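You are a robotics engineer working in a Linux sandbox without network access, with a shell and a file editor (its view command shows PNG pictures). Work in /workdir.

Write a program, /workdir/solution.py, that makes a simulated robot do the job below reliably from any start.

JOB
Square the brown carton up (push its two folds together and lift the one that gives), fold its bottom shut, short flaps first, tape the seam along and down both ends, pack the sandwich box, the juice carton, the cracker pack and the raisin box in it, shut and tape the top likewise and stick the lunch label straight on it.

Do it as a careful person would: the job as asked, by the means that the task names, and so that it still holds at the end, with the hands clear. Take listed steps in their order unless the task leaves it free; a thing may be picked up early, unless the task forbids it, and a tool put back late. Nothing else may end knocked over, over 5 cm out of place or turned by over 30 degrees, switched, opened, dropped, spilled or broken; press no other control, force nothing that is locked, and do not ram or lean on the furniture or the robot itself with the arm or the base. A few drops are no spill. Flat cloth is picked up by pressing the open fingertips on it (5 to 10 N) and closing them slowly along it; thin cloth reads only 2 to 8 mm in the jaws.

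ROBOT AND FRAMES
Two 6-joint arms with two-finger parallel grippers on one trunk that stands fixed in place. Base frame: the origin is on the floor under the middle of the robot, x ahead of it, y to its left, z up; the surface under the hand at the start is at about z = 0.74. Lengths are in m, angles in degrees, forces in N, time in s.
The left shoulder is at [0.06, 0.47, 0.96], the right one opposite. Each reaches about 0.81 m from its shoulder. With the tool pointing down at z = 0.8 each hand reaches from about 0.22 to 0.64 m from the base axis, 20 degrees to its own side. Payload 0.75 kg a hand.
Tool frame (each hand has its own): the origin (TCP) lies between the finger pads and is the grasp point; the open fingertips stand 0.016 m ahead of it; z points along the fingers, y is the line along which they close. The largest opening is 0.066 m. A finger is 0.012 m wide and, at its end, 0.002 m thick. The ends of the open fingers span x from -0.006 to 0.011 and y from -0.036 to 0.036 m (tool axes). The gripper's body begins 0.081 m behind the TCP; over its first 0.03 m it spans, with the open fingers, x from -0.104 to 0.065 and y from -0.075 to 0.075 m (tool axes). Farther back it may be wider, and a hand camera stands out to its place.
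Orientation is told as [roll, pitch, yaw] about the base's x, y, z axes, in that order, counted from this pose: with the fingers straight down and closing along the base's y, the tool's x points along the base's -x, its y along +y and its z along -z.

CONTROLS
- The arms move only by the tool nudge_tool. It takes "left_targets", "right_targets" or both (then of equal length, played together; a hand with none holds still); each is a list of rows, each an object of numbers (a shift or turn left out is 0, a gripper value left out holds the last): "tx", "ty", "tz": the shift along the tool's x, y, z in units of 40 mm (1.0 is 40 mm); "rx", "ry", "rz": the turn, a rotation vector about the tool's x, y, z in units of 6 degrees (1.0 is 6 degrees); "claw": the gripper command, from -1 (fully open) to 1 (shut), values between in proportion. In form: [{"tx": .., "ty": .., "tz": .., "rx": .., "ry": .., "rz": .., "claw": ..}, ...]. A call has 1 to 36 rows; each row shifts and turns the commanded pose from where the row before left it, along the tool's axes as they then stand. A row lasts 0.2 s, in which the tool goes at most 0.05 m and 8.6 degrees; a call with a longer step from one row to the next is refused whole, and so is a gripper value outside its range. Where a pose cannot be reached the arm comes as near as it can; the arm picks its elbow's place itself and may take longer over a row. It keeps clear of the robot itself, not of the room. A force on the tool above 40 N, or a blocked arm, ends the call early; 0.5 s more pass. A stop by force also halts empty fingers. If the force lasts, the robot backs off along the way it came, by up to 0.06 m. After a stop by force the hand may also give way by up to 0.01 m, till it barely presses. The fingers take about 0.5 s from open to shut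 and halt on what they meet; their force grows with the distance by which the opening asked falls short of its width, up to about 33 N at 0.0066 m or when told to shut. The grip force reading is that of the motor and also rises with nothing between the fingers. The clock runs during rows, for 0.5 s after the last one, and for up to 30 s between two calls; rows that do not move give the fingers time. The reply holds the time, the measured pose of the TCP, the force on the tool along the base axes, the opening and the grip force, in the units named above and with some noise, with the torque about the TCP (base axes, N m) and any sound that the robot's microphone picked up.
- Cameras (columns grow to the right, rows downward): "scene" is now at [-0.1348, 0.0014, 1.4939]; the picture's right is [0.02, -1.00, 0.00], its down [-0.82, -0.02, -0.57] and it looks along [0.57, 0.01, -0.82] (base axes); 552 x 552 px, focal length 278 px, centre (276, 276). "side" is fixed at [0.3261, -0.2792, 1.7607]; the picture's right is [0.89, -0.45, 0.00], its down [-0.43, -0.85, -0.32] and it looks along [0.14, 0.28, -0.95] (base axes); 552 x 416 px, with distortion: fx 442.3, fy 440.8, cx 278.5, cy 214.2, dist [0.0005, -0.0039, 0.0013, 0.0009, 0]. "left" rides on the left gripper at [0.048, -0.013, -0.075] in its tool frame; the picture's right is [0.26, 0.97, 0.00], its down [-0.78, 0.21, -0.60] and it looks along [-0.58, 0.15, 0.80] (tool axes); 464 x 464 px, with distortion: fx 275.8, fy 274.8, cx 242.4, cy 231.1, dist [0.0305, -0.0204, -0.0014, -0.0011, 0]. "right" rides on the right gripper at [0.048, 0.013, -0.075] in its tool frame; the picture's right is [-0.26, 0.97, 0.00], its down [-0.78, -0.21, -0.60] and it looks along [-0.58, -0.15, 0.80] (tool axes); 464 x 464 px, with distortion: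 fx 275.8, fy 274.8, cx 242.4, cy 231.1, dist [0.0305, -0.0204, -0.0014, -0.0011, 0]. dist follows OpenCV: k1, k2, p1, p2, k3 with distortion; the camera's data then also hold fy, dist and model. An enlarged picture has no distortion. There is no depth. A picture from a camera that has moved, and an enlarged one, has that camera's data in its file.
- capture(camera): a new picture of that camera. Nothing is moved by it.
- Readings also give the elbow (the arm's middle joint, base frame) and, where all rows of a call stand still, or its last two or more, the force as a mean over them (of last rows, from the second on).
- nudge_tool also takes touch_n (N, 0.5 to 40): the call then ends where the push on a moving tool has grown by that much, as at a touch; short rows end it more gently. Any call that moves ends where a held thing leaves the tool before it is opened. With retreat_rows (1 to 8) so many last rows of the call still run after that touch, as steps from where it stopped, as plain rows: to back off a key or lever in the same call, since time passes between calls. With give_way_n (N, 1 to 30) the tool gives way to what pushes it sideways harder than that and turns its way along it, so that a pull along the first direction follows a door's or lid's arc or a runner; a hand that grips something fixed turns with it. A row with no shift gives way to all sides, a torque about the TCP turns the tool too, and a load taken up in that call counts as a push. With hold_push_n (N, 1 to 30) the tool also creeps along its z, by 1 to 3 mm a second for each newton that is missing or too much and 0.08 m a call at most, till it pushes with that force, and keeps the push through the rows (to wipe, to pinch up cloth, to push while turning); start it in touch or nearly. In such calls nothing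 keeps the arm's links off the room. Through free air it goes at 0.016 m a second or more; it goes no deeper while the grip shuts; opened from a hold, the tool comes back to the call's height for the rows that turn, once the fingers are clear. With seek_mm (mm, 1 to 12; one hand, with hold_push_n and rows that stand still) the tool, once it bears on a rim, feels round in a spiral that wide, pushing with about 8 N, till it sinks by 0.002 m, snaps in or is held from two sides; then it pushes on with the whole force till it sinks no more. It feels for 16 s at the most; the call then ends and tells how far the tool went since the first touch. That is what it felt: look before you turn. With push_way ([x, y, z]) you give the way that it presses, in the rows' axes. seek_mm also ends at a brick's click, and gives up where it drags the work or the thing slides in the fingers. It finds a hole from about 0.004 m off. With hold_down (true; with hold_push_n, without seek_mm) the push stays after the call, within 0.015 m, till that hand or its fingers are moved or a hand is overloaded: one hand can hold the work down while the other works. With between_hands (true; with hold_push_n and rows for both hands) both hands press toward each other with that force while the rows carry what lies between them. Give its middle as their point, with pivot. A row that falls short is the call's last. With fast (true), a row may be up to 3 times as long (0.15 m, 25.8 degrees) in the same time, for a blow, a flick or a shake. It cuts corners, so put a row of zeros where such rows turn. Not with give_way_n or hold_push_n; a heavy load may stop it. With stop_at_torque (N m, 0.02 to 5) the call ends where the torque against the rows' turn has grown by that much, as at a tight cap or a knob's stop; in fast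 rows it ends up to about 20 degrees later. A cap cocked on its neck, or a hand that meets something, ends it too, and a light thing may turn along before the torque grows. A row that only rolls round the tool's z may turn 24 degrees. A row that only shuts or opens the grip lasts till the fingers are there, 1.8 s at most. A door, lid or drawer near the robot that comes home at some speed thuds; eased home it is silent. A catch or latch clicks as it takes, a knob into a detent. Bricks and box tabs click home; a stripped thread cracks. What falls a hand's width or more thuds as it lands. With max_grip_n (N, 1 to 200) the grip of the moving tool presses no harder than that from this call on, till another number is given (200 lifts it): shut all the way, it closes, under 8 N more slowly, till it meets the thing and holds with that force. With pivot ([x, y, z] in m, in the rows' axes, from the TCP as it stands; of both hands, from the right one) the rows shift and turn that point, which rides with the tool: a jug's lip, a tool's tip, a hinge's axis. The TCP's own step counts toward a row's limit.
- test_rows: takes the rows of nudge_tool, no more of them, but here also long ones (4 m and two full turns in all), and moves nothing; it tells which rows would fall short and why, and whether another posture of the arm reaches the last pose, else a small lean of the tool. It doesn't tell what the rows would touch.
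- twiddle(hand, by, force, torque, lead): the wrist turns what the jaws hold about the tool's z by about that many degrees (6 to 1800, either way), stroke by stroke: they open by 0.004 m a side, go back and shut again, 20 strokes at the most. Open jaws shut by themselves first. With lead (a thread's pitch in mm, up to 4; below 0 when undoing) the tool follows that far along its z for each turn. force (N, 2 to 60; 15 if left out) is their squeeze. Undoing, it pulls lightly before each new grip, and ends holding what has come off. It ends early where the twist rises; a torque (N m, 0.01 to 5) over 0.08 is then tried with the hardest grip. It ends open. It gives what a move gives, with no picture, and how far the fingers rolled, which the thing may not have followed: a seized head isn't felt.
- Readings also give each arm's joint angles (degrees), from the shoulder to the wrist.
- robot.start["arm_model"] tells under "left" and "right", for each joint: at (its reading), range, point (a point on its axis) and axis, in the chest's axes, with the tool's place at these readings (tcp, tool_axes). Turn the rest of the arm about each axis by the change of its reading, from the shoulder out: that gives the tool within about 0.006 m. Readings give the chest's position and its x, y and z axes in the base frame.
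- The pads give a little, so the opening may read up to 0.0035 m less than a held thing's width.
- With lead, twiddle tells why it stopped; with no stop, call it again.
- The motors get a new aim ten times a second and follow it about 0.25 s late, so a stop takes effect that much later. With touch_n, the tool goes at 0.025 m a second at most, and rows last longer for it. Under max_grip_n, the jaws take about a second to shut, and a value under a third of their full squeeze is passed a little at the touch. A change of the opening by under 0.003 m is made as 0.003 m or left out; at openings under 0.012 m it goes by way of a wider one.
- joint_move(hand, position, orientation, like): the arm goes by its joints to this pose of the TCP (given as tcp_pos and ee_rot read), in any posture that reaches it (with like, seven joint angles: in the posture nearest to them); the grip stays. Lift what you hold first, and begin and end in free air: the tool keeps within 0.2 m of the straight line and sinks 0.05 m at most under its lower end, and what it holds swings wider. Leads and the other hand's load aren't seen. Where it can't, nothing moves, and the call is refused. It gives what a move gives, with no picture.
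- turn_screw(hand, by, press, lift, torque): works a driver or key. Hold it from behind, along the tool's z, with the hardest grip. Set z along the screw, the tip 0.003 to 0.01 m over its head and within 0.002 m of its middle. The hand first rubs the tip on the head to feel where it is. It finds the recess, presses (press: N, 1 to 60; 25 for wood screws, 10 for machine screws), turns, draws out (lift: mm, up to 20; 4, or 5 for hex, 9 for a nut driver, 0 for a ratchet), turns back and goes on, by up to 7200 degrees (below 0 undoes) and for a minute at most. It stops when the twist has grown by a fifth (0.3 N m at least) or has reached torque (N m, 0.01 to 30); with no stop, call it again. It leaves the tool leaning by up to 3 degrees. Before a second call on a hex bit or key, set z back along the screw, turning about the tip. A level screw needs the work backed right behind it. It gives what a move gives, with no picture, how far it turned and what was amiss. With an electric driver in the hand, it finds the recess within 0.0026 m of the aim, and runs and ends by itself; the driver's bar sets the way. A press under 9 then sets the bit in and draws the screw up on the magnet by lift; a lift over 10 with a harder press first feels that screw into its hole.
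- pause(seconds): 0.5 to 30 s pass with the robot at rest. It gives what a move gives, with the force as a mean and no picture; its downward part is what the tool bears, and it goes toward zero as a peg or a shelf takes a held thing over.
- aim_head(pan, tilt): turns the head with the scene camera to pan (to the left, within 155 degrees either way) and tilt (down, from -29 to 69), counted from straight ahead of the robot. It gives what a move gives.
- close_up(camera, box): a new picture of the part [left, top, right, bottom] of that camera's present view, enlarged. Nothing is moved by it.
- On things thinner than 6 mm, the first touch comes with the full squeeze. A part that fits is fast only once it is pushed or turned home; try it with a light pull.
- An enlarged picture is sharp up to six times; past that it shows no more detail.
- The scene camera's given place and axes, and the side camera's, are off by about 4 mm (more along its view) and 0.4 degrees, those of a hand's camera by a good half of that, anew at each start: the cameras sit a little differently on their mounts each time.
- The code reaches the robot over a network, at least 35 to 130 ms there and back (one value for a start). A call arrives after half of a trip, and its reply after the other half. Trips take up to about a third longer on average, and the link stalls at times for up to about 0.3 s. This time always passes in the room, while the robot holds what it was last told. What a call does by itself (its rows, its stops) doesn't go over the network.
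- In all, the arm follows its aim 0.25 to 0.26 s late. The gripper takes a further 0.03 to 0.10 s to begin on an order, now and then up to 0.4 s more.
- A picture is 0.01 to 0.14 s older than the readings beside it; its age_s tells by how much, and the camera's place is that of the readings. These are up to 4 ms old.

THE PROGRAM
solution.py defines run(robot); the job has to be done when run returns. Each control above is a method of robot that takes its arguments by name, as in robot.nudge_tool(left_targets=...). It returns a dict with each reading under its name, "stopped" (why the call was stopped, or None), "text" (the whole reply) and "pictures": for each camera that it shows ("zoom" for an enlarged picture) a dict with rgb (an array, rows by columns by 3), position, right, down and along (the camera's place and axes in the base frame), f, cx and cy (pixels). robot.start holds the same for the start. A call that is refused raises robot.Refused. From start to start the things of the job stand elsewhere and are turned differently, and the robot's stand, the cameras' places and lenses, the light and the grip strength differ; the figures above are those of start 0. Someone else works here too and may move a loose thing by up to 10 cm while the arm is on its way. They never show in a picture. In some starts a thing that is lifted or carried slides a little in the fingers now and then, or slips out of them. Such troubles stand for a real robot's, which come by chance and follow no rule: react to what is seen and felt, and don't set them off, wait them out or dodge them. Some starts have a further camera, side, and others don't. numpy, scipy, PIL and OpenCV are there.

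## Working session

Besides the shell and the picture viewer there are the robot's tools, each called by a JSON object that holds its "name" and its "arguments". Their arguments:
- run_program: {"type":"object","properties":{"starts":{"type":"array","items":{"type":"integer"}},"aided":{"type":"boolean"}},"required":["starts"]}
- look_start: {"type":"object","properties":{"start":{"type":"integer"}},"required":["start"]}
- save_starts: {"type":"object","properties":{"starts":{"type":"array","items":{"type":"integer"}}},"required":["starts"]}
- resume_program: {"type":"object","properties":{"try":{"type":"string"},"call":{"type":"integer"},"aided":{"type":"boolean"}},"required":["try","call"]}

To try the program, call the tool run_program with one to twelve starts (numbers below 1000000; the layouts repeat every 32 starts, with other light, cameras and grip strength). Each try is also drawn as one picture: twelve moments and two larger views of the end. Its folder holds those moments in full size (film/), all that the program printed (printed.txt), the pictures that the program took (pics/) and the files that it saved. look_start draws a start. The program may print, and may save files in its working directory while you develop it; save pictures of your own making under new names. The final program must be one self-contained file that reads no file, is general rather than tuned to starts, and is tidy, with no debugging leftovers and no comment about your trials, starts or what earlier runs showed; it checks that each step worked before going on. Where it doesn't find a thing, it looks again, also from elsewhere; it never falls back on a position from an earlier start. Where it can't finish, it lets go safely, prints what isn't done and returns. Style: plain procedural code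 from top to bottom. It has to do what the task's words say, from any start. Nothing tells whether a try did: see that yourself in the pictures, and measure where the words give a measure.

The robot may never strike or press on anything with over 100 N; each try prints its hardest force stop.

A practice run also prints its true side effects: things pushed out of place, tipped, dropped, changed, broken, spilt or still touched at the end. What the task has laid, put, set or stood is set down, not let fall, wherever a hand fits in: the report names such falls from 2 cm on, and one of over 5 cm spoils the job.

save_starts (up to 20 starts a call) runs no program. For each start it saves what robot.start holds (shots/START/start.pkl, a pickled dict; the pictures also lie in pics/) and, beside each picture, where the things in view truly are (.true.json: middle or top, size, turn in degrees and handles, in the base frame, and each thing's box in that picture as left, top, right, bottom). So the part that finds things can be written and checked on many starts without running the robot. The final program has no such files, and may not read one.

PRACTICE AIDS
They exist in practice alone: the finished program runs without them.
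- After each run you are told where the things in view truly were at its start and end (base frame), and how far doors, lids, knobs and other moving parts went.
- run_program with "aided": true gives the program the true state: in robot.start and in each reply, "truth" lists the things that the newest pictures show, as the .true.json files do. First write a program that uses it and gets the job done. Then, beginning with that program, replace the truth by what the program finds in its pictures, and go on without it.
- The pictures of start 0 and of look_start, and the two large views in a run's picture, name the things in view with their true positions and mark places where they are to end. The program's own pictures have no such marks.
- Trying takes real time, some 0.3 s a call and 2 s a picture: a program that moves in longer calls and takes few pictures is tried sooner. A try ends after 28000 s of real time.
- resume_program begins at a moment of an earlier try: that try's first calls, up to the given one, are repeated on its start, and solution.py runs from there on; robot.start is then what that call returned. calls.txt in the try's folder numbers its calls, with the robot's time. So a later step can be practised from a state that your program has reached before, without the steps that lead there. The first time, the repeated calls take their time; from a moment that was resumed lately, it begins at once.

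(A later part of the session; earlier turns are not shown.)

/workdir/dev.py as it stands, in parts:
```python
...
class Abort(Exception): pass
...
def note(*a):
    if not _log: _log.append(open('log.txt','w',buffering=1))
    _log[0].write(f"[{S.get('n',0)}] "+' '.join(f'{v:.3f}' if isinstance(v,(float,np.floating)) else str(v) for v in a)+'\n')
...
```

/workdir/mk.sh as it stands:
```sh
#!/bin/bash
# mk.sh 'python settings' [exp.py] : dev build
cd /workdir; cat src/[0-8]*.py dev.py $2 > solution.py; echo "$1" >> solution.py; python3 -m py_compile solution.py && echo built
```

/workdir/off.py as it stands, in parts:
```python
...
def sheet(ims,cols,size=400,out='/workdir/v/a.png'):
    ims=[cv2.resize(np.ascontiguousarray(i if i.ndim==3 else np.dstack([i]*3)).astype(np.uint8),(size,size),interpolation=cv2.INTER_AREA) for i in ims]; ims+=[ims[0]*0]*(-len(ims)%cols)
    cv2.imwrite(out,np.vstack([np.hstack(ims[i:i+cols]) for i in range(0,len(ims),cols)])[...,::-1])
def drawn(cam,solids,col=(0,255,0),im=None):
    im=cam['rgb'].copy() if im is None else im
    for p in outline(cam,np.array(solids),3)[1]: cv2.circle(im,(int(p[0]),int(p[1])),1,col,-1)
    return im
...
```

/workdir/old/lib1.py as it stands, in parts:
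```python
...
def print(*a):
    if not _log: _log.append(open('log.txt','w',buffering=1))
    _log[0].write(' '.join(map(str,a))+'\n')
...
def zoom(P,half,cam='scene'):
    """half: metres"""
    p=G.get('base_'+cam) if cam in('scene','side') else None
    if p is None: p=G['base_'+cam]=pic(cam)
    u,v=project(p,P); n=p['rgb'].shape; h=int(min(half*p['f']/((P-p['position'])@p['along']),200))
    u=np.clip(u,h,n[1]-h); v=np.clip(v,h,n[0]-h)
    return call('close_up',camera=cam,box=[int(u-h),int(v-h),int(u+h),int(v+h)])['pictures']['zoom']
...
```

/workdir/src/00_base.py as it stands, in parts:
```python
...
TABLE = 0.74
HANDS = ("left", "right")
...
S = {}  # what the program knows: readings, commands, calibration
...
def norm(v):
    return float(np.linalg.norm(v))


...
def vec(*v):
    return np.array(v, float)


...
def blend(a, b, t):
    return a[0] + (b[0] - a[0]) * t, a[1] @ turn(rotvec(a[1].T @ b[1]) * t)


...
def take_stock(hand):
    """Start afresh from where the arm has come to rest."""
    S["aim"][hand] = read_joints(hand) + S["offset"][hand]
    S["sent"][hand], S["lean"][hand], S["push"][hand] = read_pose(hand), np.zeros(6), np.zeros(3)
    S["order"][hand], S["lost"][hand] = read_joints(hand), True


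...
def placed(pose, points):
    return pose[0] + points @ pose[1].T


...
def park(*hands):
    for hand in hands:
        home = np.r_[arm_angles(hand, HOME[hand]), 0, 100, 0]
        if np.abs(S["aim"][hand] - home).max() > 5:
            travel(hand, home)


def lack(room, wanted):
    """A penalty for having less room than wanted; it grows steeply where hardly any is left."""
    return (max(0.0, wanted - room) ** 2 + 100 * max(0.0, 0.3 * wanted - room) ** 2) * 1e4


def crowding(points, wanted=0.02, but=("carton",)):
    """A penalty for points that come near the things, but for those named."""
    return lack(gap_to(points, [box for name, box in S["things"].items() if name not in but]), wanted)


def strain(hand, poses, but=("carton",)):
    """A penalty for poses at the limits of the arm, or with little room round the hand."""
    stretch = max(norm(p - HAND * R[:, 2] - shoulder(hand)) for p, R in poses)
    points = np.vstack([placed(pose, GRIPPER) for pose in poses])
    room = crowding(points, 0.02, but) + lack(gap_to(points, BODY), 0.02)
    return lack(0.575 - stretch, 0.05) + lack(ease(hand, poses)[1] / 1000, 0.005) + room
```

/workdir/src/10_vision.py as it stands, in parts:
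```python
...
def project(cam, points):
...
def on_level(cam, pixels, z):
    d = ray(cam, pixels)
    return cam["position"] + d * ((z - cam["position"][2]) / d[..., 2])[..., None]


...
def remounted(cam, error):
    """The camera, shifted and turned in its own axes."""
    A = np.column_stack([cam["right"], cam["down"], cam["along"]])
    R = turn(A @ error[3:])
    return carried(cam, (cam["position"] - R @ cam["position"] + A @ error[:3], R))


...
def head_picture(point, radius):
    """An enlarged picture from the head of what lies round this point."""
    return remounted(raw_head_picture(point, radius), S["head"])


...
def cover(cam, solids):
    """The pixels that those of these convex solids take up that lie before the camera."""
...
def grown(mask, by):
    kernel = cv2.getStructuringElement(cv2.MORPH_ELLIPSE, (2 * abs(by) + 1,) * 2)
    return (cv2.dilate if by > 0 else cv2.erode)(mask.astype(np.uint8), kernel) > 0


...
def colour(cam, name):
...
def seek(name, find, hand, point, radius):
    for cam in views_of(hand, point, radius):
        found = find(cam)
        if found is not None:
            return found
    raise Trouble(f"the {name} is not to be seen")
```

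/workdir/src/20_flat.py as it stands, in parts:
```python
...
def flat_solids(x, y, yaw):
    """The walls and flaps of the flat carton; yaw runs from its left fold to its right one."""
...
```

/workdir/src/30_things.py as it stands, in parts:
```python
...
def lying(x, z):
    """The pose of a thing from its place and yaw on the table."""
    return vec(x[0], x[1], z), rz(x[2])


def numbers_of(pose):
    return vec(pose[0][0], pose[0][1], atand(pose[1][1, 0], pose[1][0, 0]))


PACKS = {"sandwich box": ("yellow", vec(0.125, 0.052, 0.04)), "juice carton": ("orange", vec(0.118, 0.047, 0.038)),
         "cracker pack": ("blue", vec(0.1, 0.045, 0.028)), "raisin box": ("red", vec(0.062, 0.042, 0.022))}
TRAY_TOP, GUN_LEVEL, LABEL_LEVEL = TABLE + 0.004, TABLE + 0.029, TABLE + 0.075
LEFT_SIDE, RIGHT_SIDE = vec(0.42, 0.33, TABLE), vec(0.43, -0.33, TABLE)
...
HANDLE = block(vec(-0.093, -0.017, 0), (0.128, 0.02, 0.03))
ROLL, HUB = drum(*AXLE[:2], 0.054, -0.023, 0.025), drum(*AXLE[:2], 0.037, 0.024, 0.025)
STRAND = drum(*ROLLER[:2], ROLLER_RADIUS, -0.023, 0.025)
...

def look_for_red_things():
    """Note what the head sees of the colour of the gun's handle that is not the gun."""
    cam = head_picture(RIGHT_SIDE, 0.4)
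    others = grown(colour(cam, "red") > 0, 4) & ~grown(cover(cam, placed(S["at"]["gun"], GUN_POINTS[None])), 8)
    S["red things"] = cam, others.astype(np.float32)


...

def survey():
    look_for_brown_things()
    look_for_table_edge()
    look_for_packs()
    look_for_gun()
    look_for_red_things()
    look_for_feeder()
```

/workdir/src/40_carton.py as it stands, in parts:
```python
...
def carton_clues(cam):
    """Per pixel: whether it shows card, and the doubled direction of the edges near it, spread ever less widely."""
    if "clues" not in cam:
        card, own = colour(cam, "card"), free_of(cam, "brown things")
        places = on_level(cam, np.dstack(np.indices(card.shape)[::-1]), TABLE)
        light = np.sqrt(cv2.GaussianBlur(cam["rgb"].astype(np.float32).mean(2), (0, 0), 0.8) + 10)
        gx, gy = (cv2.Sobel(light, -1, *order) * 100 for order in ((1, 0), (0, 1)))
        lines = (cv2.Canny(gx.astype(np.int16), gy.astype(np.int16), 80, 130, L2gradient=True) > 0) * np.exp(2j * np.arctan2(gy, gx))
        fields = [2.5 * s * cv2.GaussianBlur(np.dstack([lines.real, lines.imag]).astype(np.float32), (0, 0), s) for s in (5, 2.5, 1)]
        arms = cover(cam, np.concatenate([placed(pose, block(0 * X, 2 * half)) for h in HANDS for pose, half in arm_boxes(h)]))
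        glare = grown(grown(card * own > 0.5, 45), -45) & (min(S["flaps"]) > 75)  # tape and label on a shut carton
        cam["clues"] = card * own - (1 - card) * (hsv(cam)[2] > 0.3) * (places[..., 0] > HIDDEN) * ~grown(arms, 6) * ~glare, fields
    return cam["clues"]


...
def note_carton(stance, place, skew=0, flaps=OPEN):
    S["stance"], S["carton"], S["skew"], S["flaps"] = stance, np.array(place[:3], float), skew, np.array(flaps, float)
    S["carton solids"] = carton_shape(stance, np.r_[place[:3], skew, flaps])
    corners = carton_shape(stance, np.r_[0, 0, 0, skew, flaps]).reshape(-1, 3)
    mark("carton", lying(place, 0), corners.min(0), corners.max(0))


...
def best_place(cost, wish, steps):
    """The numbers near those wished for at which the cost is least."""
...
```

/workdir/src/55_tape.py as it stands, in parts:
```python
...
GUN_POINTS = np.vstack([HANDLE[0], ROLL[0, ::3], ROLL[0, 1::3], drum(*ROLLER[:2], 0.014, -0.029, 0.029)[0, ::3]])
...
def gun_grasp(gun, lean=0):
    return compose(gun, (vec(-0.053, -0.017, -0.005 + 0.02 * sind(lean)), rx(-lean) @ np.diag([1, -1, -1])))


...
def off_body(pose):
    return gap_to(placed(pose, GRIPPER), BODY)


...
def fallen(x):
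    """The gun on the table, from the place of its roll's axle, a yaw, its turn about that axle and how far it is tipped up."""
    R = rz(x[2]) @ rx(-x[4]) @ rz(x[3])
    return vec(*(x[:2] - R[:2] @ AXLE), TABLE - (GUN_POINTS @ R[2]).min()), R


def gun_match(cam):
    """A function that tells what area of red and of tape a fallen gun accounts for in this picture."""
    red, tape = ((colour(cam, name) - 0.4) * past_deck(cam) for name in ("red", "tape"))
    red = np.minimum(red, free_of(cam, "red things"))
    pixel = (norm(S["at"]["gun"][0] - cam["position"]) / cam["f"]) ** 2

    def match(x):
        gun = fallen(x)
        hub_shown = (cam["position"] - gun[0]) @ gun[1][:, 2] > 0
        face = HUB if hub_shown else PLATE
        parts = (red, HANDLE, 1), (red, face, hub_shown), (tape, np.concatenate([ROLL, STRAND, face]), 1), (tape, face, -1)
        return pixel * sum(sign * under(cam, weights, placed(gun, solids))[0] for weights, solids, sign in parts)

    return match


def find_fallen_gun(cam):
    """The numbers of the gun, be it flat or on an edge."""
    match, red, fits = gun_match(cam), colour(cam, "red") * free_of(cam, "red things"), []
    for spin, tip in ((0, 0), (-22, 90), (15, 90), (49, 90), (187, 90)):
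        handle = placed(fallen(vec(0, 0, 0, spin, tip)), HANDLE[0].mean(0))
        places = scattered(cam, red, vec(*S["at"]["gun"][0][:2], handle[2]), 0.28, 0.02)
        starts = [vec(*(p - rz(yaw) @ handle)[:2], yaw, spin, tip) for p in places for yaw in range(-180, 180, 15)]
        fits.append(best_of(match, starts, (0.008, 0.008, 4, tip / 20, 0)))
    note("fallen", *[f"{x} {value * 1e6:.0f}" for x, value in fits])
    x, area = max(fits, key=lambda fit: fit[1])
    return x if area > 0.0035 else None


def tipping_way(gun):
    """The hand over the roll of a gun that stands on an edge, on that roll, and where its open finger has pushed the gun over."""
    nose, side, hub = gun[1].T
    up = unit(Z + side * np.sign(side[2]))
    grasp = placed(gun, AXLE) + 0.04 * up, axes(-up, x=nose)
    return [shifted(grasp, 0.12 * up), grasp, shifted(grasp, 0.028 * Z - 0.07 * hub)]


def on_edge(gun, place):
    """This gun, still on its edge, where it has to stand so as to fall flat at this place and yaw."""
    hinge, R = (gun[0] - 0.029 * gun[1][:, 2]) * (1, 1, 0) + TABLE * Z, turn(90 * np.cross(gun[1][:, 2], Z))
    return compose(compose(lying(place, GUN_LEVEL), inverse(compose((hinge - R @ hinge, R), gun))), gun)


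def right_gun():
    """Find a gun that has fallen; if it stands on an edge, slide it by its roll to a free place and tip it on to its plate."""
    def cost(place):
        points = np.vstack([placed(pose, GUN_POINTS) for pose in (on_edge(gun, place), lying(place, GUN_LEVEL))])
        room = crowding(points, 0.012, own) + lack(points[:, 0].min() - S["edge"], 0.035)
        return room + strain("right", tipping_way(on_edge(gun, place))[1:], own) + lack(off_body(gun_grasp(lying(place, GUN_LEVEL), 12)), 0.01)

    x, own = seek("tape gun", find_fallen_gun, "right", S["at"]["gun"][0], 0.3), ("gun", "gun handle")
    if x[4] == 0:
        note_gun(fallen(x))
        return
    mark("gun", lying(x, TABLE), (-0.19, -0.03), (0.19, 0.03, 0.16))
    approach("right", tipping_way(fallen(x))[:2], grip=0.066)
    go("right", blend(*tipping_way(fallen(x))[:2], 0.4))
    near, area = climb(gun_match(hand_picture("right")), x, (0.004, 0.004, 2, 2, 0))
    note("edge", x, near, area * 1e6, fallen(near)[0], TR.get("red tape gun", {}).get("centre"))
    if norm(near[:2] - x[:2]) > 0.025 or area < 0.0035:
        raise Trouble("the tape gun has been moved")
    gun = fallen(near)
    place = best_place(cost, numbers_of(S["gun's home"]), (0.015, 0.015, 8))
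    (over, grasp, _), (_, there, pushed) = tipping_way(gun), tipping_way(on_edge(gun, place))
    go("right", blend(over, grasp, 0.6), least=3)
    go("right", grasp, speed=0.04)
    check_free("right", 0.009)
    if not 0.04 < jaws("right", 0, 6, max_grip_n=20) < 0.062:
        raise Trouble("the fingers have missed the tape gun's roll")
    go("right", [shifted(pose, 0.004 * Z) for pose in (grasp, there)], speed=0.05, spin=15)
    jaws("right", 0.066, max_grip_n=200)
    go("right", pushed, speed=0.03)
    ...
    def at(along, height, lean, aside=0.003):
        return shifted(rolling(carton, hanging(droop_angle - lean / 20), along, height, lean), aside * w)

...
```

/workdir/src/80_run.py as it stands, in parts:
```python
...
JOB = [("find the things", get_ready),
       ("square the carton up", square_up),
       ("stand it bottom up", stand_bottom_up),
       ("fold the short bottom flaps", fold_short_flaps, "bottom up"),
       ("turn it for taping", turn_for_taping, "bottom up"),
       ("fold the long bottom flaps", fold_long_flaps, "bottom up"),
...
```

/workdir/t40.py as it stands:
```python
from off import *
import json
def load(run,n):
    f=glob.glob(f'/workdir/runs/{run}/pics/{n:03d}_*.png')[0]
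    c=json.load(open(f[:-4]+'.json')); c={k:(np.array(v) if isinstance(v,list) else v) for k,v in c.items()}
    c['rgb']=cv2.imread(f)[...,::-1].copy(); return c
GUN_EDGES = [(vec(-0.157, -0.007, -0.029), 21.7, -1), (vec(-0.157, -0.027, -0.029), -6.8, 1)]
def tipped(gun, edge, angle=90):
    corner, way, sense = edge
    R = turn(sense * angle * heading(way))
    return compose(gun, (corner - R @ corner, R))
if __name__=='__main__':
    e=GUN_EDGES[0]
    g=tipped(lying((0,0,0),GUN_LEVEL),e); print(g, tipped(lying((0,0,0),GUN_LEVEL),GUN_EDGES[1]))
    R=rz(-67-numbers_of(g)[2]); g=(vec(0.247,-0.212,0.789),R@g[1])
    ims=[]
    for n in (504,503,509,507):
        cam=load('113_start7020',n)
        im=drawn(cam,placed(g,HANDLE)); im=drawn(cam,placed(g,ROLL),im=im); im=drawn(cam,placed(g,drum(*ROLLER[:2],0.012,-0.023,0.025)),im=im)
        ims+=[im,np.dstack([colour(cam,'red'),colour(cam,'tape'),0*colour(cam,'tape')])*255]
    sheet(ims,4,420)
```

View /workdir/v/a.png

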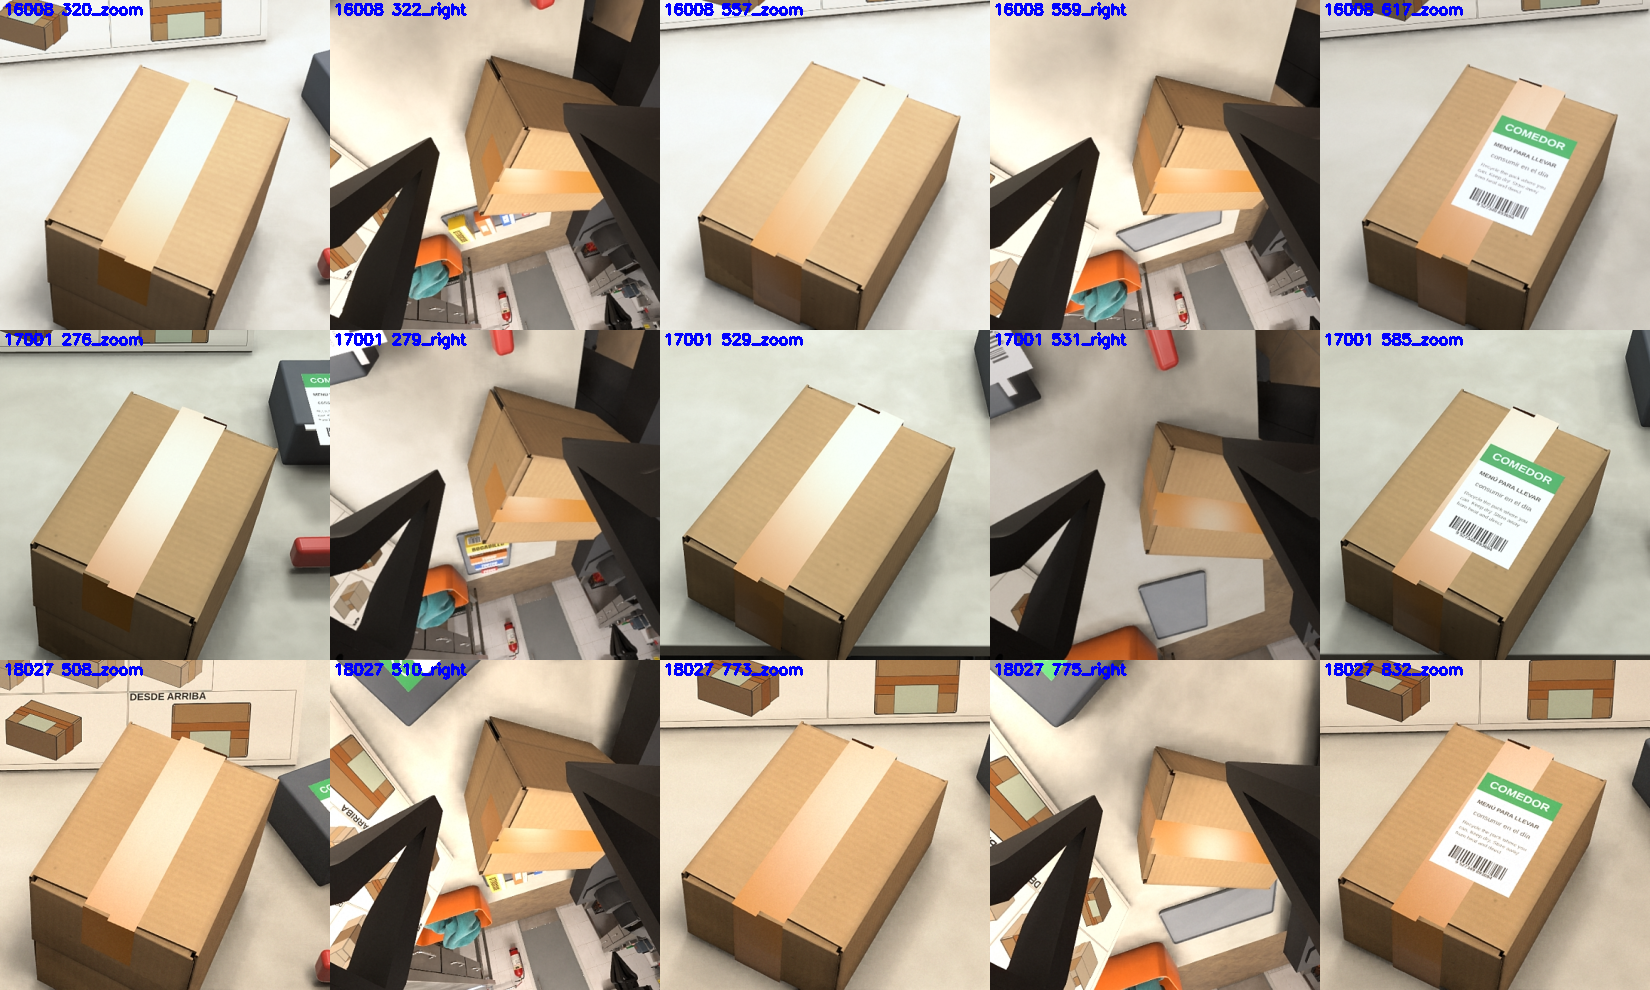

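View /workdir/v/b.png

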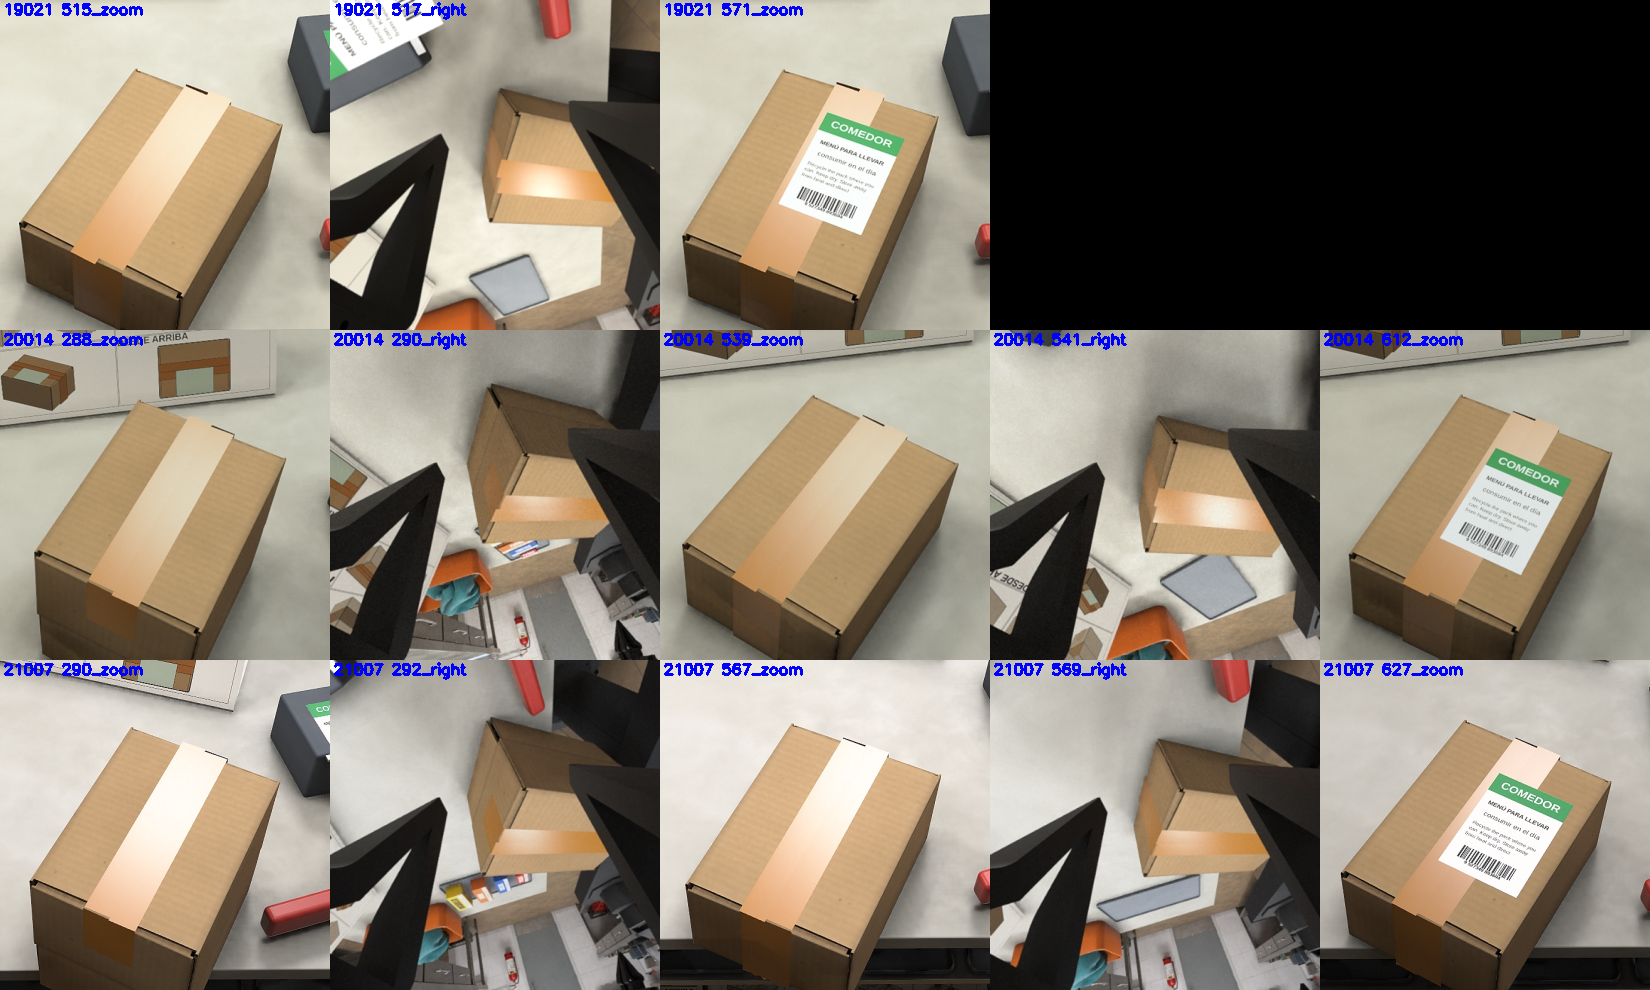

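```bash
cd /workdir && grep -n "def best_place" -A12 src/*.py && python3 - <<'E'
def sub(f,a,b):
    s=open(f).read(); assert s.count(a)==1,(f,a,s.count(a)); open(f,'w').write(s.replace(a,b))
s=open('src/30_things.py').read()
a=s.index('def look_for_red_things'); b=s.index('def survey')
s=s[:a]+'''def look_round_gun():
    """Note the red things beside the tape gun, and the brown ones, which take up room there."""
    cam = head_picture(RIGHT_SIDE, 0.4)
    known = grown(cover(cam, placed(S["at"]["gun"], GUN_POINTS[None])) | cover(cam, flat_solids(*S["carton"])), 8)
    red, brown = (grown(grown(colour(cam, name) > 0, -1), 5) & ~known for name in ("red", "card"))
    S["red things"], S["clutter"] = (cam, red.astype(np.float32)), (cam, (red | brown).astype(np.float32))


def table_places(cam):
    """The place on the table behind each pixel."""
    return on_level(cam, np.dstack(np.indices(cam["rgb"].shape[:2])[::-1]), TABLE)


def free_of(things, places):
    """For an array of places on the table: 0 where these things were noted, and else 1."""
    cam, mask = S[things]
    return 1 - cv2.remap(mask, project(cam, places).astype(np.float32), None, cv2.INTER_LINEAR)


'''+s[b:].replace('look_for_red_things','look_round_gun')
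open('src/30_things.py','w').write(s)
sub('src/40_carton.py','''        card, own = colour(cam, "card"), free_of(cam, "brown things")
        places = on_level(cam, np.dstack(np.indices(card.shape)[::-1]), TABLE)
''','''        card, places = colour(cam, "card"), table_places(cam)
        own = free_of("brown things", places)
''')
sub('src/55_tape.py','np.minimum(red, free_of(cam, "red things"))','np.minimum(red, free_of("red things", table_places(cam)))')
sub('src/55_tape.py','colour(cam, "red") * free_of(cam, "red things"), []','colour(cam, "red") * free_of("red things", table_places(cam)), []')
sub('src/55_tape.py','0.028 * Z - 0.07 * hub','0.028 * Z - 0.09 * hub')
sub('src/55_tape.py','''def right_gun():
    """Find a gun that has fallen; if it stands on an edge, slide it by its roll to a free place and tip it on to its plate."""
    def cost(place):
        points = np.vstack([placed(pose, GUN_POINTS) for pose in (on_edge(gun, place), lying(place, GUN_LEVEL))])
        room = crowding(points, 0.012, own) + lack(points[:, 0].min() - S["edge"], 0.035)
        return room + strain("right", tipping_way(on_edge(gun, place))[1:], own) + lack(off_body(gun_grasp(lying(place, GUN_LEVEL), 12)), 0.01)

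    x, own = seek("tape gun", find_fallen_gun, "right", S["at"]["gun"][0], 0.3), ("gun", "gun handle")
''','''def tipping_place(gun):
    """The best place and yaw for this gun to fall flat at."""
    def cost(place):
        own, there, flat = ("gun", "gun handle"), on_edge(gun, place), lying(place, GUN_LEVEL)
        points = np.vstack([placed(pose, GUN_POINTS) for pose in (blend(gun, there, 0.5), there, flat)])
        room = crowding(points, 0.012, own) + lack(points[:, 0].min() - S["edge"], 0.035)
        room += 2 * (1 - free_of("clutter", points[None] * (1, 1, 0) + TABLE * Z)).sum()
        return room + strain("right", tipping_way(there)[1:], own) + lack(off_body(gun_grasp(flat, 12)), 0.01) + 20 * norm(there[0] - gun[0])

    spots = numbers_of(S["gun's home"]) + list(product((0, 0.03, 0.06), (-0.06, 0, 0.06), (-40, -20, 0, 20, 40)))
    return best_place(cost, min(spots, key=cost), (0.015, 0.015, 8))


def right_gun():
    """Find a gun that has fallen; if it stands on an edge, slide it by its roll to a free place and tip it on to its plate."""
    x = seek("tape gun", find_fallen_gun, "right", S["at"]["gun"][0], 0.3)
''')
sub('src/55_tape.py','''    gun = fallen(near)
    place = best_place(cost, numbers_of(S["gun's home"]), (0.015, 0.015, 8))
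''','''    gun = fallen(near)
    place = tipping_place(gun)
''')
E
cat > t43.py <<'E'
from t40 import load
import off
from off import *
ims=[]
for ck,run,n,home,cart in (('125_start18027/ck1','124_start18027',261,(0.283,-0.415,-92),(0.329,-0.091,-27)),('125_start18027/ck1','124_start18027',335,(0.283,-0.415,-92),(0.329,-0.091,-27)),('122_start5009/ck1','120_start5009',100,(0.375,-0.39,-88),(0.35,-0.05,-27)),('122_start5009/ck1','119_start5009',99,(0.375,-0.39,-88),(0.35,-0.05,-27))):
    S.clear(); S.update(pickle.load(open(f'runs/{ck}.pkl','rb'))[0]); c=S['red things'][0]; off.head_picture=lambda *a:c; look_round_gun()
    note_carton('bottom up',vec(*cart),0,(88,88,52,52)); S["gun's home"]=lying(home,GUN_LEVEL)
    cam=remounted(load(run,n),S['head']); off.note=lambda *a:None; x=find_fallen_gun(cam); off.note=print
    t=time.time(); g=fallen(x); p=tipping_place(g); print(x,p,time.time()-t,S['edge'])
    im=cam['rgb'].copy(); im[free_of('clutter',table_places(cam))<0.5,2]=255
    for pose,col in ((g,(0,255,0)),(on_edge(g,p),(255,255,0)),(lying(p,GUN_LEVEL),(0,255,255))):
        for sld in (HANDLE,ROLL,STRAND): im=drawn(cam,placed(pose,sld),col,im)
    ims.append(im)
sheet(ims,4,420)
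E
python3 t43.py
```

```text
src/40_carton.py:161:def best_place(cost, wish, steps):
src/40_carton.py-162-    """The numbers near those wished for at which the cost is least."""
src/40_carton.py-163-    def score(x):
src/40_carton.py-164-        return -cost(x) - 0.02 * np.sum(((x - wish) / np.maximum(steps, 1e-9)) ** 2)
src/40_carton.py-165-
src/40_carton.py-166-    x, value = climb(score, wish, steps, 3)
src/40_carton.py-167-    if value < -2:
src/40_carton.py-168-        others = [wish + 3 * (vec(*k) - 1) * steps for k in np.ndindex(*[3] * len(wish))]
src/40_carton.py-169-        x, value = max((x, value), best_of(score, others, steps, 2), key=lambda found: found[1])
src/40_carton.py-170-    note("place", x, round(cost(x), 2))
src/40_carton.py-171-    return x
src/40_carton.py-172-
src/40_carton.py-173-
place [  0.3017  -0.4187 -92.    ] 27.38
[   0.343    -0.4081 -150.       13.875    90.    ] [  0.3017  -0.4187 -92.    ] 0.17507052421569824 0.2209999999999998
place [  0.313   -0.4675 -72.    ] 244.84
[   0.3902   -0.4563 -140.      -22.       90.    ] [  0.313   -0.4675 -72.    ] 0.15603995323181152 0.2209999999999998
place [  0.3263  -0.4125 -84.    ] 2.58
[  0.3229  -0.4843 -26.      24.      90.    ] [  0.3263  -0.4125 -84.    ] 0.15838146209716797 0.24199999999999983
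place [  0.3263  -0.4125 -84.    ] 2.58
[  0.3229  -0.4843 -25.      24.      90.    ] [  0.3263  -0.4125 -84.    ] 0.17171740531921387 0.24199999999999983
```

View /workdir/v/a.png

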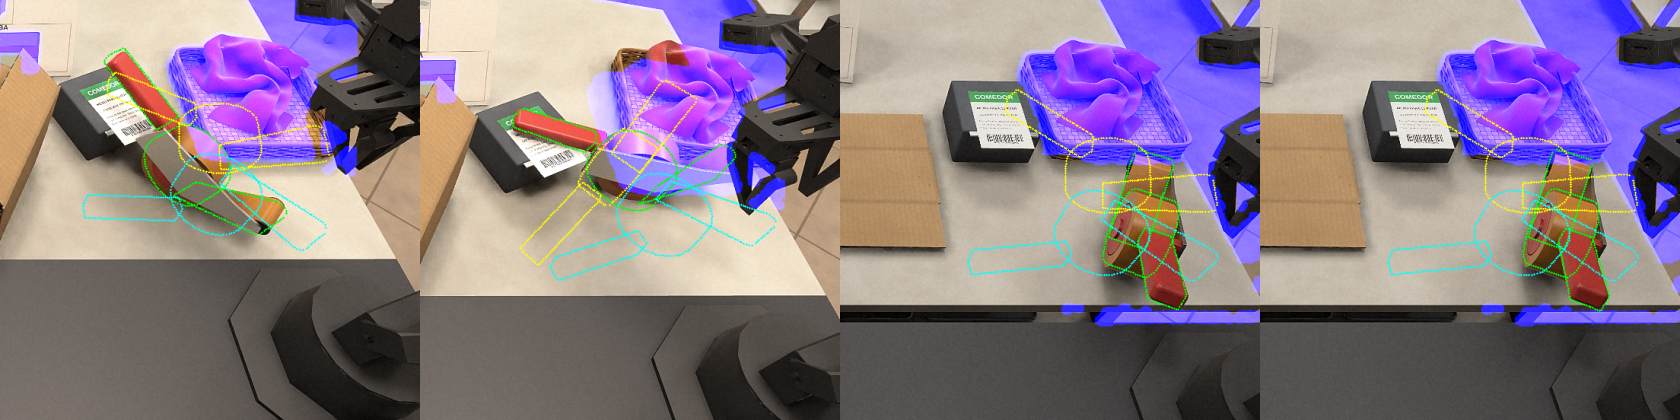

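```bash
cd /workdir && cat > exp.py <<'E'
import glob
def load(f):
    c=json.load(open(f[:-4]+'.json')); c={k:(np.array(v) if isinstance(v,list) else v) for k,v in c.items()}
    c['rgb']=cv2.imread(f)[...,::-1].copy(); return c
_begin2=begin
def begin(robot):
    global head_picture
    _begin2(robot)
    five=len(robot.start) and robot.start['clock']<300
    s,t=pickle.load(open('/workdir/runs/122_start5009/ck1.pkl' if five else '/workdir/runs/115_start7020/ck1.pkl' if os.path.exists('/workdir/runs/115_start7020/ck1.pkl') else '/workdir/v/cal7020.pkl','rb'))
    S.update(s); S['reading']=robot.start; S['job']=5
    for h in HANDS: take_stock(h)
    cs=[S['red things'][0]] if five else [remounted(load(f),S['head']) for f in sorted(glob.glob('/workdir/runs/113_start7020/pics/0[5-7]*zoom.png'))[:16]]
    c=min(cs,key=lambda c:norm(project(c,RIGHT_SIDE)-np.array(c['rgb'].shape[1::-1])/2))
    hp=head_picture; head_picture=lambda *a:c; look_round_gun(); head_picture=hp
    if not five:
        for n in PACKS: S['things'].pop(n,None)
        note_carton('upright',vec(0.332,-0.058,-35),0,(88,88,52,52))
        S["gun's place"]=S['at']['gun']=lying((0.3015,-0.3029,-83),GUN_LEVEL)
    else: S['stance']='flat'
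    S["gun's home"]=S['at']['gun']; del S['things']['gun'], S['things']['gun handle']
def show():
    park('right'); head_picture(vec(0.38,-0.4,0.8),0.3); g=TR.get('red tape gun',{}); note('end',g.get('centre'),g.get('yaw'),g.get('tilt'),'basket',TR.get('cane basket',{}).get('centre')); return True
_st=see_to
def see_to(f,*a):
    global _n; _n=0
    def g(*a):
        global _n; _n+=1
        if _n>5: raise Abort()
        return f(*a)
    g.__name__=f.__name__; _st(g,*a)
JOB[:]=[('away',put_gun_away),('show',show)]
E
./mk.sh "WATCH=('tipped',)" exp.py
```

```text
built
```

{"name": "resume_program", "arguments": {"try": "122_start5009", "call": 78, "aided": true}}

```text
start 5009: the program ran to its end; ended at 210 s after 35 calls; force stops 0; side effects: none; picture: runs/130_start5009/film.png
truly, at the start (base frame, m): brown carton middle [0.457, 0.02, 0.742], turned -91.0 degrees; sandwich box middle [0.56, 0.342, 0.764], turned -85.0 degrees; brown carton inside top [0.412, 0.02, 0.819], turned -91.0 degrees; juice carton middle [0.482, 0.335, 0.763], turned -85.0 degrees; cracker pack middle [0.409, 0.328, 0.758], turned -85.0 degrees; raisin box middle [0.34, 0.322, 0.755], turned -85.0 degrees; lunch label middle [0.51, -0.329, 0.815], turned -91.0 degrees; lunch tray middle [0.452, 0.332, 0.745], turned -85.0 degrees; brown carton front bottom flap middle [0.368, 0.021, 0.742], turned to 0.0 degrees (shut 90.0, open 0.0); brown carton left bottom flap middle [0.373, 0.051, 0.749], turned to 0.0 degrees (shut 90.0, open 0.0); brown carton back bottom flap middle [0.365, -0.129, 0.751], turned to 0.2 degrees (shut 90.0, open 0.0); brown carton left wall middle [0.457, 0.05, 0.749], turned to 2.0 degrees (shut 90.0, open 0.0); brown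 carton back wall middle [0.454, -0.13, 0.751], turned to 178.0 degrees (shut 90.0, open 0.0); brown carton left top flap middle [0.542, 0.048, 0.749], turned to 0.0 degrees (shut 90.0, open 0.0); brown carton front top flap middle [0.546, 0.018, 0.742], turned to 0.0 degrees (shut 90.0, open 0.0); brown carton back top flap middle [0.543, -0.132, 0.751], turned to 0.0 degrees (shut 90.0, open 0.0)
truly, at the end (base frame, m): brown carton middle [0.457, 0.02, 0.742], turned -91.0 degrees; sandwich box middle [0.56, 0.342, 0.764], turned -85.0 degrees; brown carton inside top [0.412, 0.02, 0.819], turned -91.0 degrees; juice carton middle [0.482, 0.335, 0.763], turned -85.0 degrees; cracker pack middle [0.409, 0.328, 0.758], turned -85.0 degrees; raisin box middle [0.34, 0.322, 0.755], turned -85.0 degrees; lunch label middle [0.51, -0.329, 0.815], turned -91.0 degrees; red tape gun middle [0.374, -0.354, 0.769], turned -86.0 degrees; lunch tray middle [0.452, 0.332, 0.745], turned -85.0 degrees; brown carton right bottom flap middle [0.369, -0.159, 0.744], turned to -0.0 degrees (shut 90.0, open 0.0)
truly, parts that move: brown carton front bottom flap turns from 90 (shut) to 0 (open) degrees: 0 at the start, 0 to 0 on the way, 0 at the end; brown carton left bottom flap turns from 90 (shut) to 0 (open) degrees: 0 at the start, 0 to 0 on the way, 0 at the end; brown carton back bottom flap turns from 90 (shut) to 0 (open) degrees: 0.2 at the start, 0.2 to 0.4 on the way, 0.4 at the end; brown carton left wall turns from 90 (shut) to 0 (open) degrees: 2 at the start, 2 to 2 on the way, 2 at the end; brown carton back wall turns from 90 (shut) to 0 (open) degrees: 178 at the start, 178 to 178 on the way, 178 at the end; brown carton left top flap turns from 90 (shut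) to 0 (open) degrees: 0 at the start, 0 to 0 on the way, 0 at the end; brown carton front top flap turns from 90 (shut) to 0 (open) degrees: 0 at the start, 0 to 0 on the way, -0 at the end; brown carton back top flap turns from 90 (shut) to 0 (open) degrees: 0 at the start, 0 to 0 on the way, 0 at the end
The carton is packed, taped and labelled.
```

{"name": "resume_program", "arguments": {"try": "113_start7020", "call": 450, "aided": true}}

```text
start 7020: the program ran to its end; ended at 1032 s after 86 calls; force stops 0; side effects: none; picture: runs/131_start7020/film.png
truly, at the start (base frame, m): brown carton middle [0.436, 0.093, 0.742], turned -92.0 degrees; sandwich box middle [0.323, 0.487, 0.764], turned 45.0 degrees; brown carton inside top [0.391, 0.094, 0.819], turned -92.0 degrees; juice carton middle [0.378, 0.431, 0.763], turned 45.0 degrees; cracker pack middle [0.429, 0.379, 0.758], turned 45.0 degrees; raisin box middle [0.478, 0.329, 0.755], turned 45.0 degrees; lunch label middle [0.448, -0.251, 0.815], turned -96.0 degrees; cane basket middle [0.545, -0.478, 0.76], turned -90.0 degrees; red napkin middle [0.573, -0.495, 0.765], its own corners [[0.52, -0.403, 0.746], [0.52, -0.548, 0.747], [0.6, -0.587, 0.789], [0.634, -0.407, 0.746]], 35% lying open; lunch tray middle [0.399, 0.41, 0.745], turned 45.0 degrees; red tape gun middle [0.315, -0.28, 0.769], turned -92.0 degrees; label feeder middle [0.474, -0.254, 0.777], turned -96.0 degrees; brown carton left bottom flap middle [0.352, 0.125, 0.748], turned to 0.0 degrees (shut 90.0, open 0.0); brown carton left wall middle [0.437, 0.123, 0.748], turned to 2.0 degrees (shut 90.0, open 0.0); brown carton left top flap middle [0.522, 0.12, 0.748], turned to 0.0 degrees (shut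 90.0, open 0.0); brown carton front bottom flap middle [0.347, 0.095, 0.742], turned to 0.0 degrees (shut 90.0, open 0.0)
truly, at the end (base frame, m): brown carton inside top [0.332, -0.058, 0.748], turned -35.0 degrees; juice carton middle [0.387, -0.089, 0.766], turned 54.0 degrees; cracker pack middle [0.341, -0.049, 0.757], turned 55.0 degrees; raisin box middle [0.352, -0.037, 0.782], turned 55.0 degrees; lunch label middle [0.448, -0.251, 0.815], turned -96.0 degrees; red tape gun middle [0.294, -0.287, 0.769], turned -84.0 degrees; lunch tray middle [0.399, 0.41, 0.745], turned 45.0 degrees; brown carton back top flap middle [0.31, -0.099, 0.867], turned to 52.0 degrees (shut 90.0, open 0.0); brown carton back wall middle [0.292, -0.124, 0.792], turned to 92.0 degrees (shut 90.0, open 0.0); label feeder middle [0.474, -0.254, 0.777], turned -96.0 degrees; brown carton right top flap middle [0.39, -0.1, 0.84], turned to 88.6 degrees (shut 90.0, open 0.0)
truly, parts that move: brown carton left bottom flap turns from 90 (shut) to 0 (open) degrees: 0 at the start, 0 to 0 on the way, 0 at the end; brown carton left wall turns from 90 (shut) to 0 (open) degrees: 2 at the start, 2 to 88 on the way, 88 at the end; brown carton left top flap turns from 90 (shut) to 0 (open) degrees: 0 at the start, 0 to 88.6 on the way, 88.6 at the end; brown carton front bottom flap turns from 90 (shut) to 0 (open) degrees: 0 at the start, 0 to 0 on the way, 0 at the end; brown carton back top flap turns from 90 (shut) to 0 (open) degrees: 52 at the start, 52 to 52 on the way, 52 at the end; brown carton back wall turns from 90 (shut) to 0 (open) degrees: 92 at the start, 92 to 92 on the way, 92 at the end; brown carton right top flap turns from 90 (shut) to 0 (open) degrees: 88.6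 at the start, 88.6 to 88.6 on the way, 88.6 at the end; brown carton front top flap turns from 90 (shut) to 0 (open) degrees: 52.6 at the start, 52.6 to 52.6 on the way, 52.6 at the end
Starting the step anew, since a move was cut short (stopped in row 10 (right hand): the held thing left the tool).
The carton is packed, taped and labelled.
```

```bash
cd /workdir && for d in runs/130_* runs/131_*; do sed -E 's/  */ /g' $d/log.txt | cut -c1-170; done
```

```text
[57] == 6 put_gun_away t=149 cpu=0
[58] fallen [ 0.517 -0.476 -50. 0. 0. ] -649 [ 0.445 -0.47 -60. -20.875 90. ] 170 [ 0.406 -0.413 -45. 21.75 90. ] 1359 [ 0.383 -0.39 -44. 29.875 90. ] 1206 [ 0.468 -0.455
[59] fallen [ 0.519 -0.474 -49. 0. 0. ] -647 [ 0.443 -0.468 -60. -20.875 90. ] 216 [ 0.406 -0.413 -45. 21.75 90. ] 1374 [ 0.381 -0.389 -44. 31. 90. ] 1190 [ 0.468 -0.455 
[62] fallen [ 0.162 -0.245 165. 0. 0. ] -31 [ 0.4 -0.414 -53. 11.75 90. ] 4317 [ 0.4 -0.407 -48. 18.375 90. ] 4671 [ 0.369 -0.38 -37. 46.75 90. ] 3627 [ 0.401 -0.415 120.
[65] edge [ 0.4 -0.407 -48. 18.375 90. ] [ 0.395 -0.404 -45.25 24.875 90. ] 8215.653 [ 0.378 -0.385 0.817] [0.374, -0.378, 0.817]
[65] place [ 0.326 -0.386 -83.5 ] 1.240
[73] tipped | m[ 0.456 -0.055 0.746] y-91.0 t0 F [ 1. -0. -0.] [ 1. 1. -5.]
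[73] flat [ 0.326 -0.386 -83.5 ] {'name': 'red tape gun', 'centre': [0.345, -0.383, 0.769], 'size': [0.307, 0.125, 0.058], 'yaw': -79.0, 'tilt': 0, 'foot_top_z': [0.74, 0
[79] gun 0 [ 5.062 -16.5 0. ] 0.678
[82] gun width 0.022
[85] slide [ 49.5 -12. -4. ]
[90] == 7 show t=207 cpu=4
[92] end [0.374, -0.354, 0.769] -86.000 0 basket [0.595, -0.528, 0.76]
[92] == end t=210 cpu=4
[56] == 6 put_gun_away t=885 cpu=1
[57] fallen [ 0.135 -0.036 120. 0. 0. ] 1285 [ 0.26 -0.248 -68. -20.875 90. ] 5112 [ 0.261 -0.245 -56. 10.5 90. ] 4180 [ 0.214 -0.182 -41. 47.875 90. ] 1425 [ 0.28 -0.245
[61] edge [ 0.26 -0.248 -68. -20.875 90. ] [ 0.263 -0.246 -66.875 -20.25 90. ] 6575.240 [ 0.251 -0.214 0.792] [0.247, -0.212, 0.789]
[61] place [ 0.286 -0.363 -87. ] 10.190
[69] tipped | m[ 0.334 -0.059 0.792] y-35.0 t90 btf=52 rbf=90 rtf=89 rw=88 F [ 1. -1. 1.] [ 0. 1. -6.]
[69] flat [ 0.286 -0.363 -87. ] {'name': 'red tape gun', 'centre': [0.249, -0.37, 0.769], 'size': [0.307, 0.125, 0.058], 'yaw': -76.0, 'tilt': 0, 'foot_top_z': [0.74, 0.7
[75] gun 20 [2.063 3.188 0. ] 0.953
[78] gun width 0.030
[87] gun 4 [2.812 0.188 0. ] 0.829
[90] gun width 0.022
[99] gun 0 [ 6.75 -17.437 0. ] 0.653
[102] gun width 0.022
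[103] STOP stopped in row 10 (right hand): the held thing left the tool; the commanded pose is now the measured one
[103] TROUBLE a move was cut short (stopped in row 10 (right hand): the held thing left the tool)
[112] fallen [ 0.294 -0.411 -85. 0. 0. ] 9861 [ 0.197 -0.432 -168. -26.5 90. ] 2749 [ 0.224 -0.356 -79. 22.875 90. ] 3168 [ 0.239 -0.413 -84. 46.75 90. ] 3570 [ 0.243 -0.
[117] gun 8 [3.188 2.625 0. ] 0.837
[120] gun width 0.023
[129] gun 0 [ 4.688 -15.188 0. ] 0.675
[132] gun width 0.022
[135] slide [ 48.75 -16. -6. ]
[140] == 7 show t=1028 cpu=6
[142] end [0.294, -0.287, 0.769] -84.000 0 basket [0.545, -0.478, 0.76]
[142] == end t=1032 cpu=6
```

```bash
cd /workdir && cp -r src old/src_ctx15a && python3 fin.py && cp solution.py old/final_4.py; grep -nE "\bTR\b|note\(|watch\(|wg\(|pickle|open\(|truth|TROUBLE|/workdir" solution.py; wc solution.py; python3 -c "import ast;ast.parse(open('solution.py').read())"; cat vs.py
```

```text
unused top: ['run']
undefined in views_of {'product'}
undefined in drag_flat {'product'}
undefined in make_room {'product'}
undefined in tipping_place {'product'}
undefined in gun_slide {'product'}
2389 lines; long: []
  2389  14490 108205 solution.py
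import sys,os,glob,json,cv2,numpy as np
rows=[]
for run in sorted(glob.glob('runs/%s_*'%sys.argv[1])):
    pics=sorted((os.path.basename(p) for p in glob.glob(run+'/pics/*.png')),key=lambda n:int(n.split('_')[0]))
    sel=[]
    for i,n in enumerate(pics):
        if 'right' in n and int(n.split('_')[0])>100 and 'zoom' in pics[i-1]:
            c=json.load(open(run+'/pics/'+n[:-4]+'.json')); a=np.array(c['along']); p=c['position']
            if a[2]<-0.45 and a[1]>0.3 and 0.9<p[2]<1.06 and p[1]>-0.45 and p[0]>0.4: sel+=[pics[i-1],n]
    print(run,sel)
    sel=(sel[:2]+sel[-2:] if len(sel)>=4 else sel)+[pics[-1]]
    ims=[]
    for n in sel:
        im=cv2.imread(run+'/pics/'+n); s=330/max(im.shape[:2]); im=cv2.resize(im,None,fx=s,fy=s,interpolation=cv2.INTER_AREA)
        c=np.zeros((330,330,3),np.uint8); c[:im.shape[0],:im.shape[1]]=im[:330,:330]
        cv2.putText(c,run.split('start')[1]+' '+n[:-4],(3,14),0,.5,(255,0,0),2); ims.append(c)
    while len(ims)<5: ims.append(np.zeros((330,330,3),np.uint8))
    rows.append(np.hstack(ims))
cv2.imwrite('v/a.png',np.vstack(rows[:3]))
if len(rows)>3: cv2.imwrite('v/b.png',np.vstack(rows[3:6]))
```

```bash
cd /workdir && grep -n "^import\|^from" solution.py
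```

```text
2:from contextlib import suppress
3:from itertools import product
5:import cv2
6:import numpy as np
7:from scipy.ndimage import map_coordinates
8:from scipy.spatial.transform import Rotation
```

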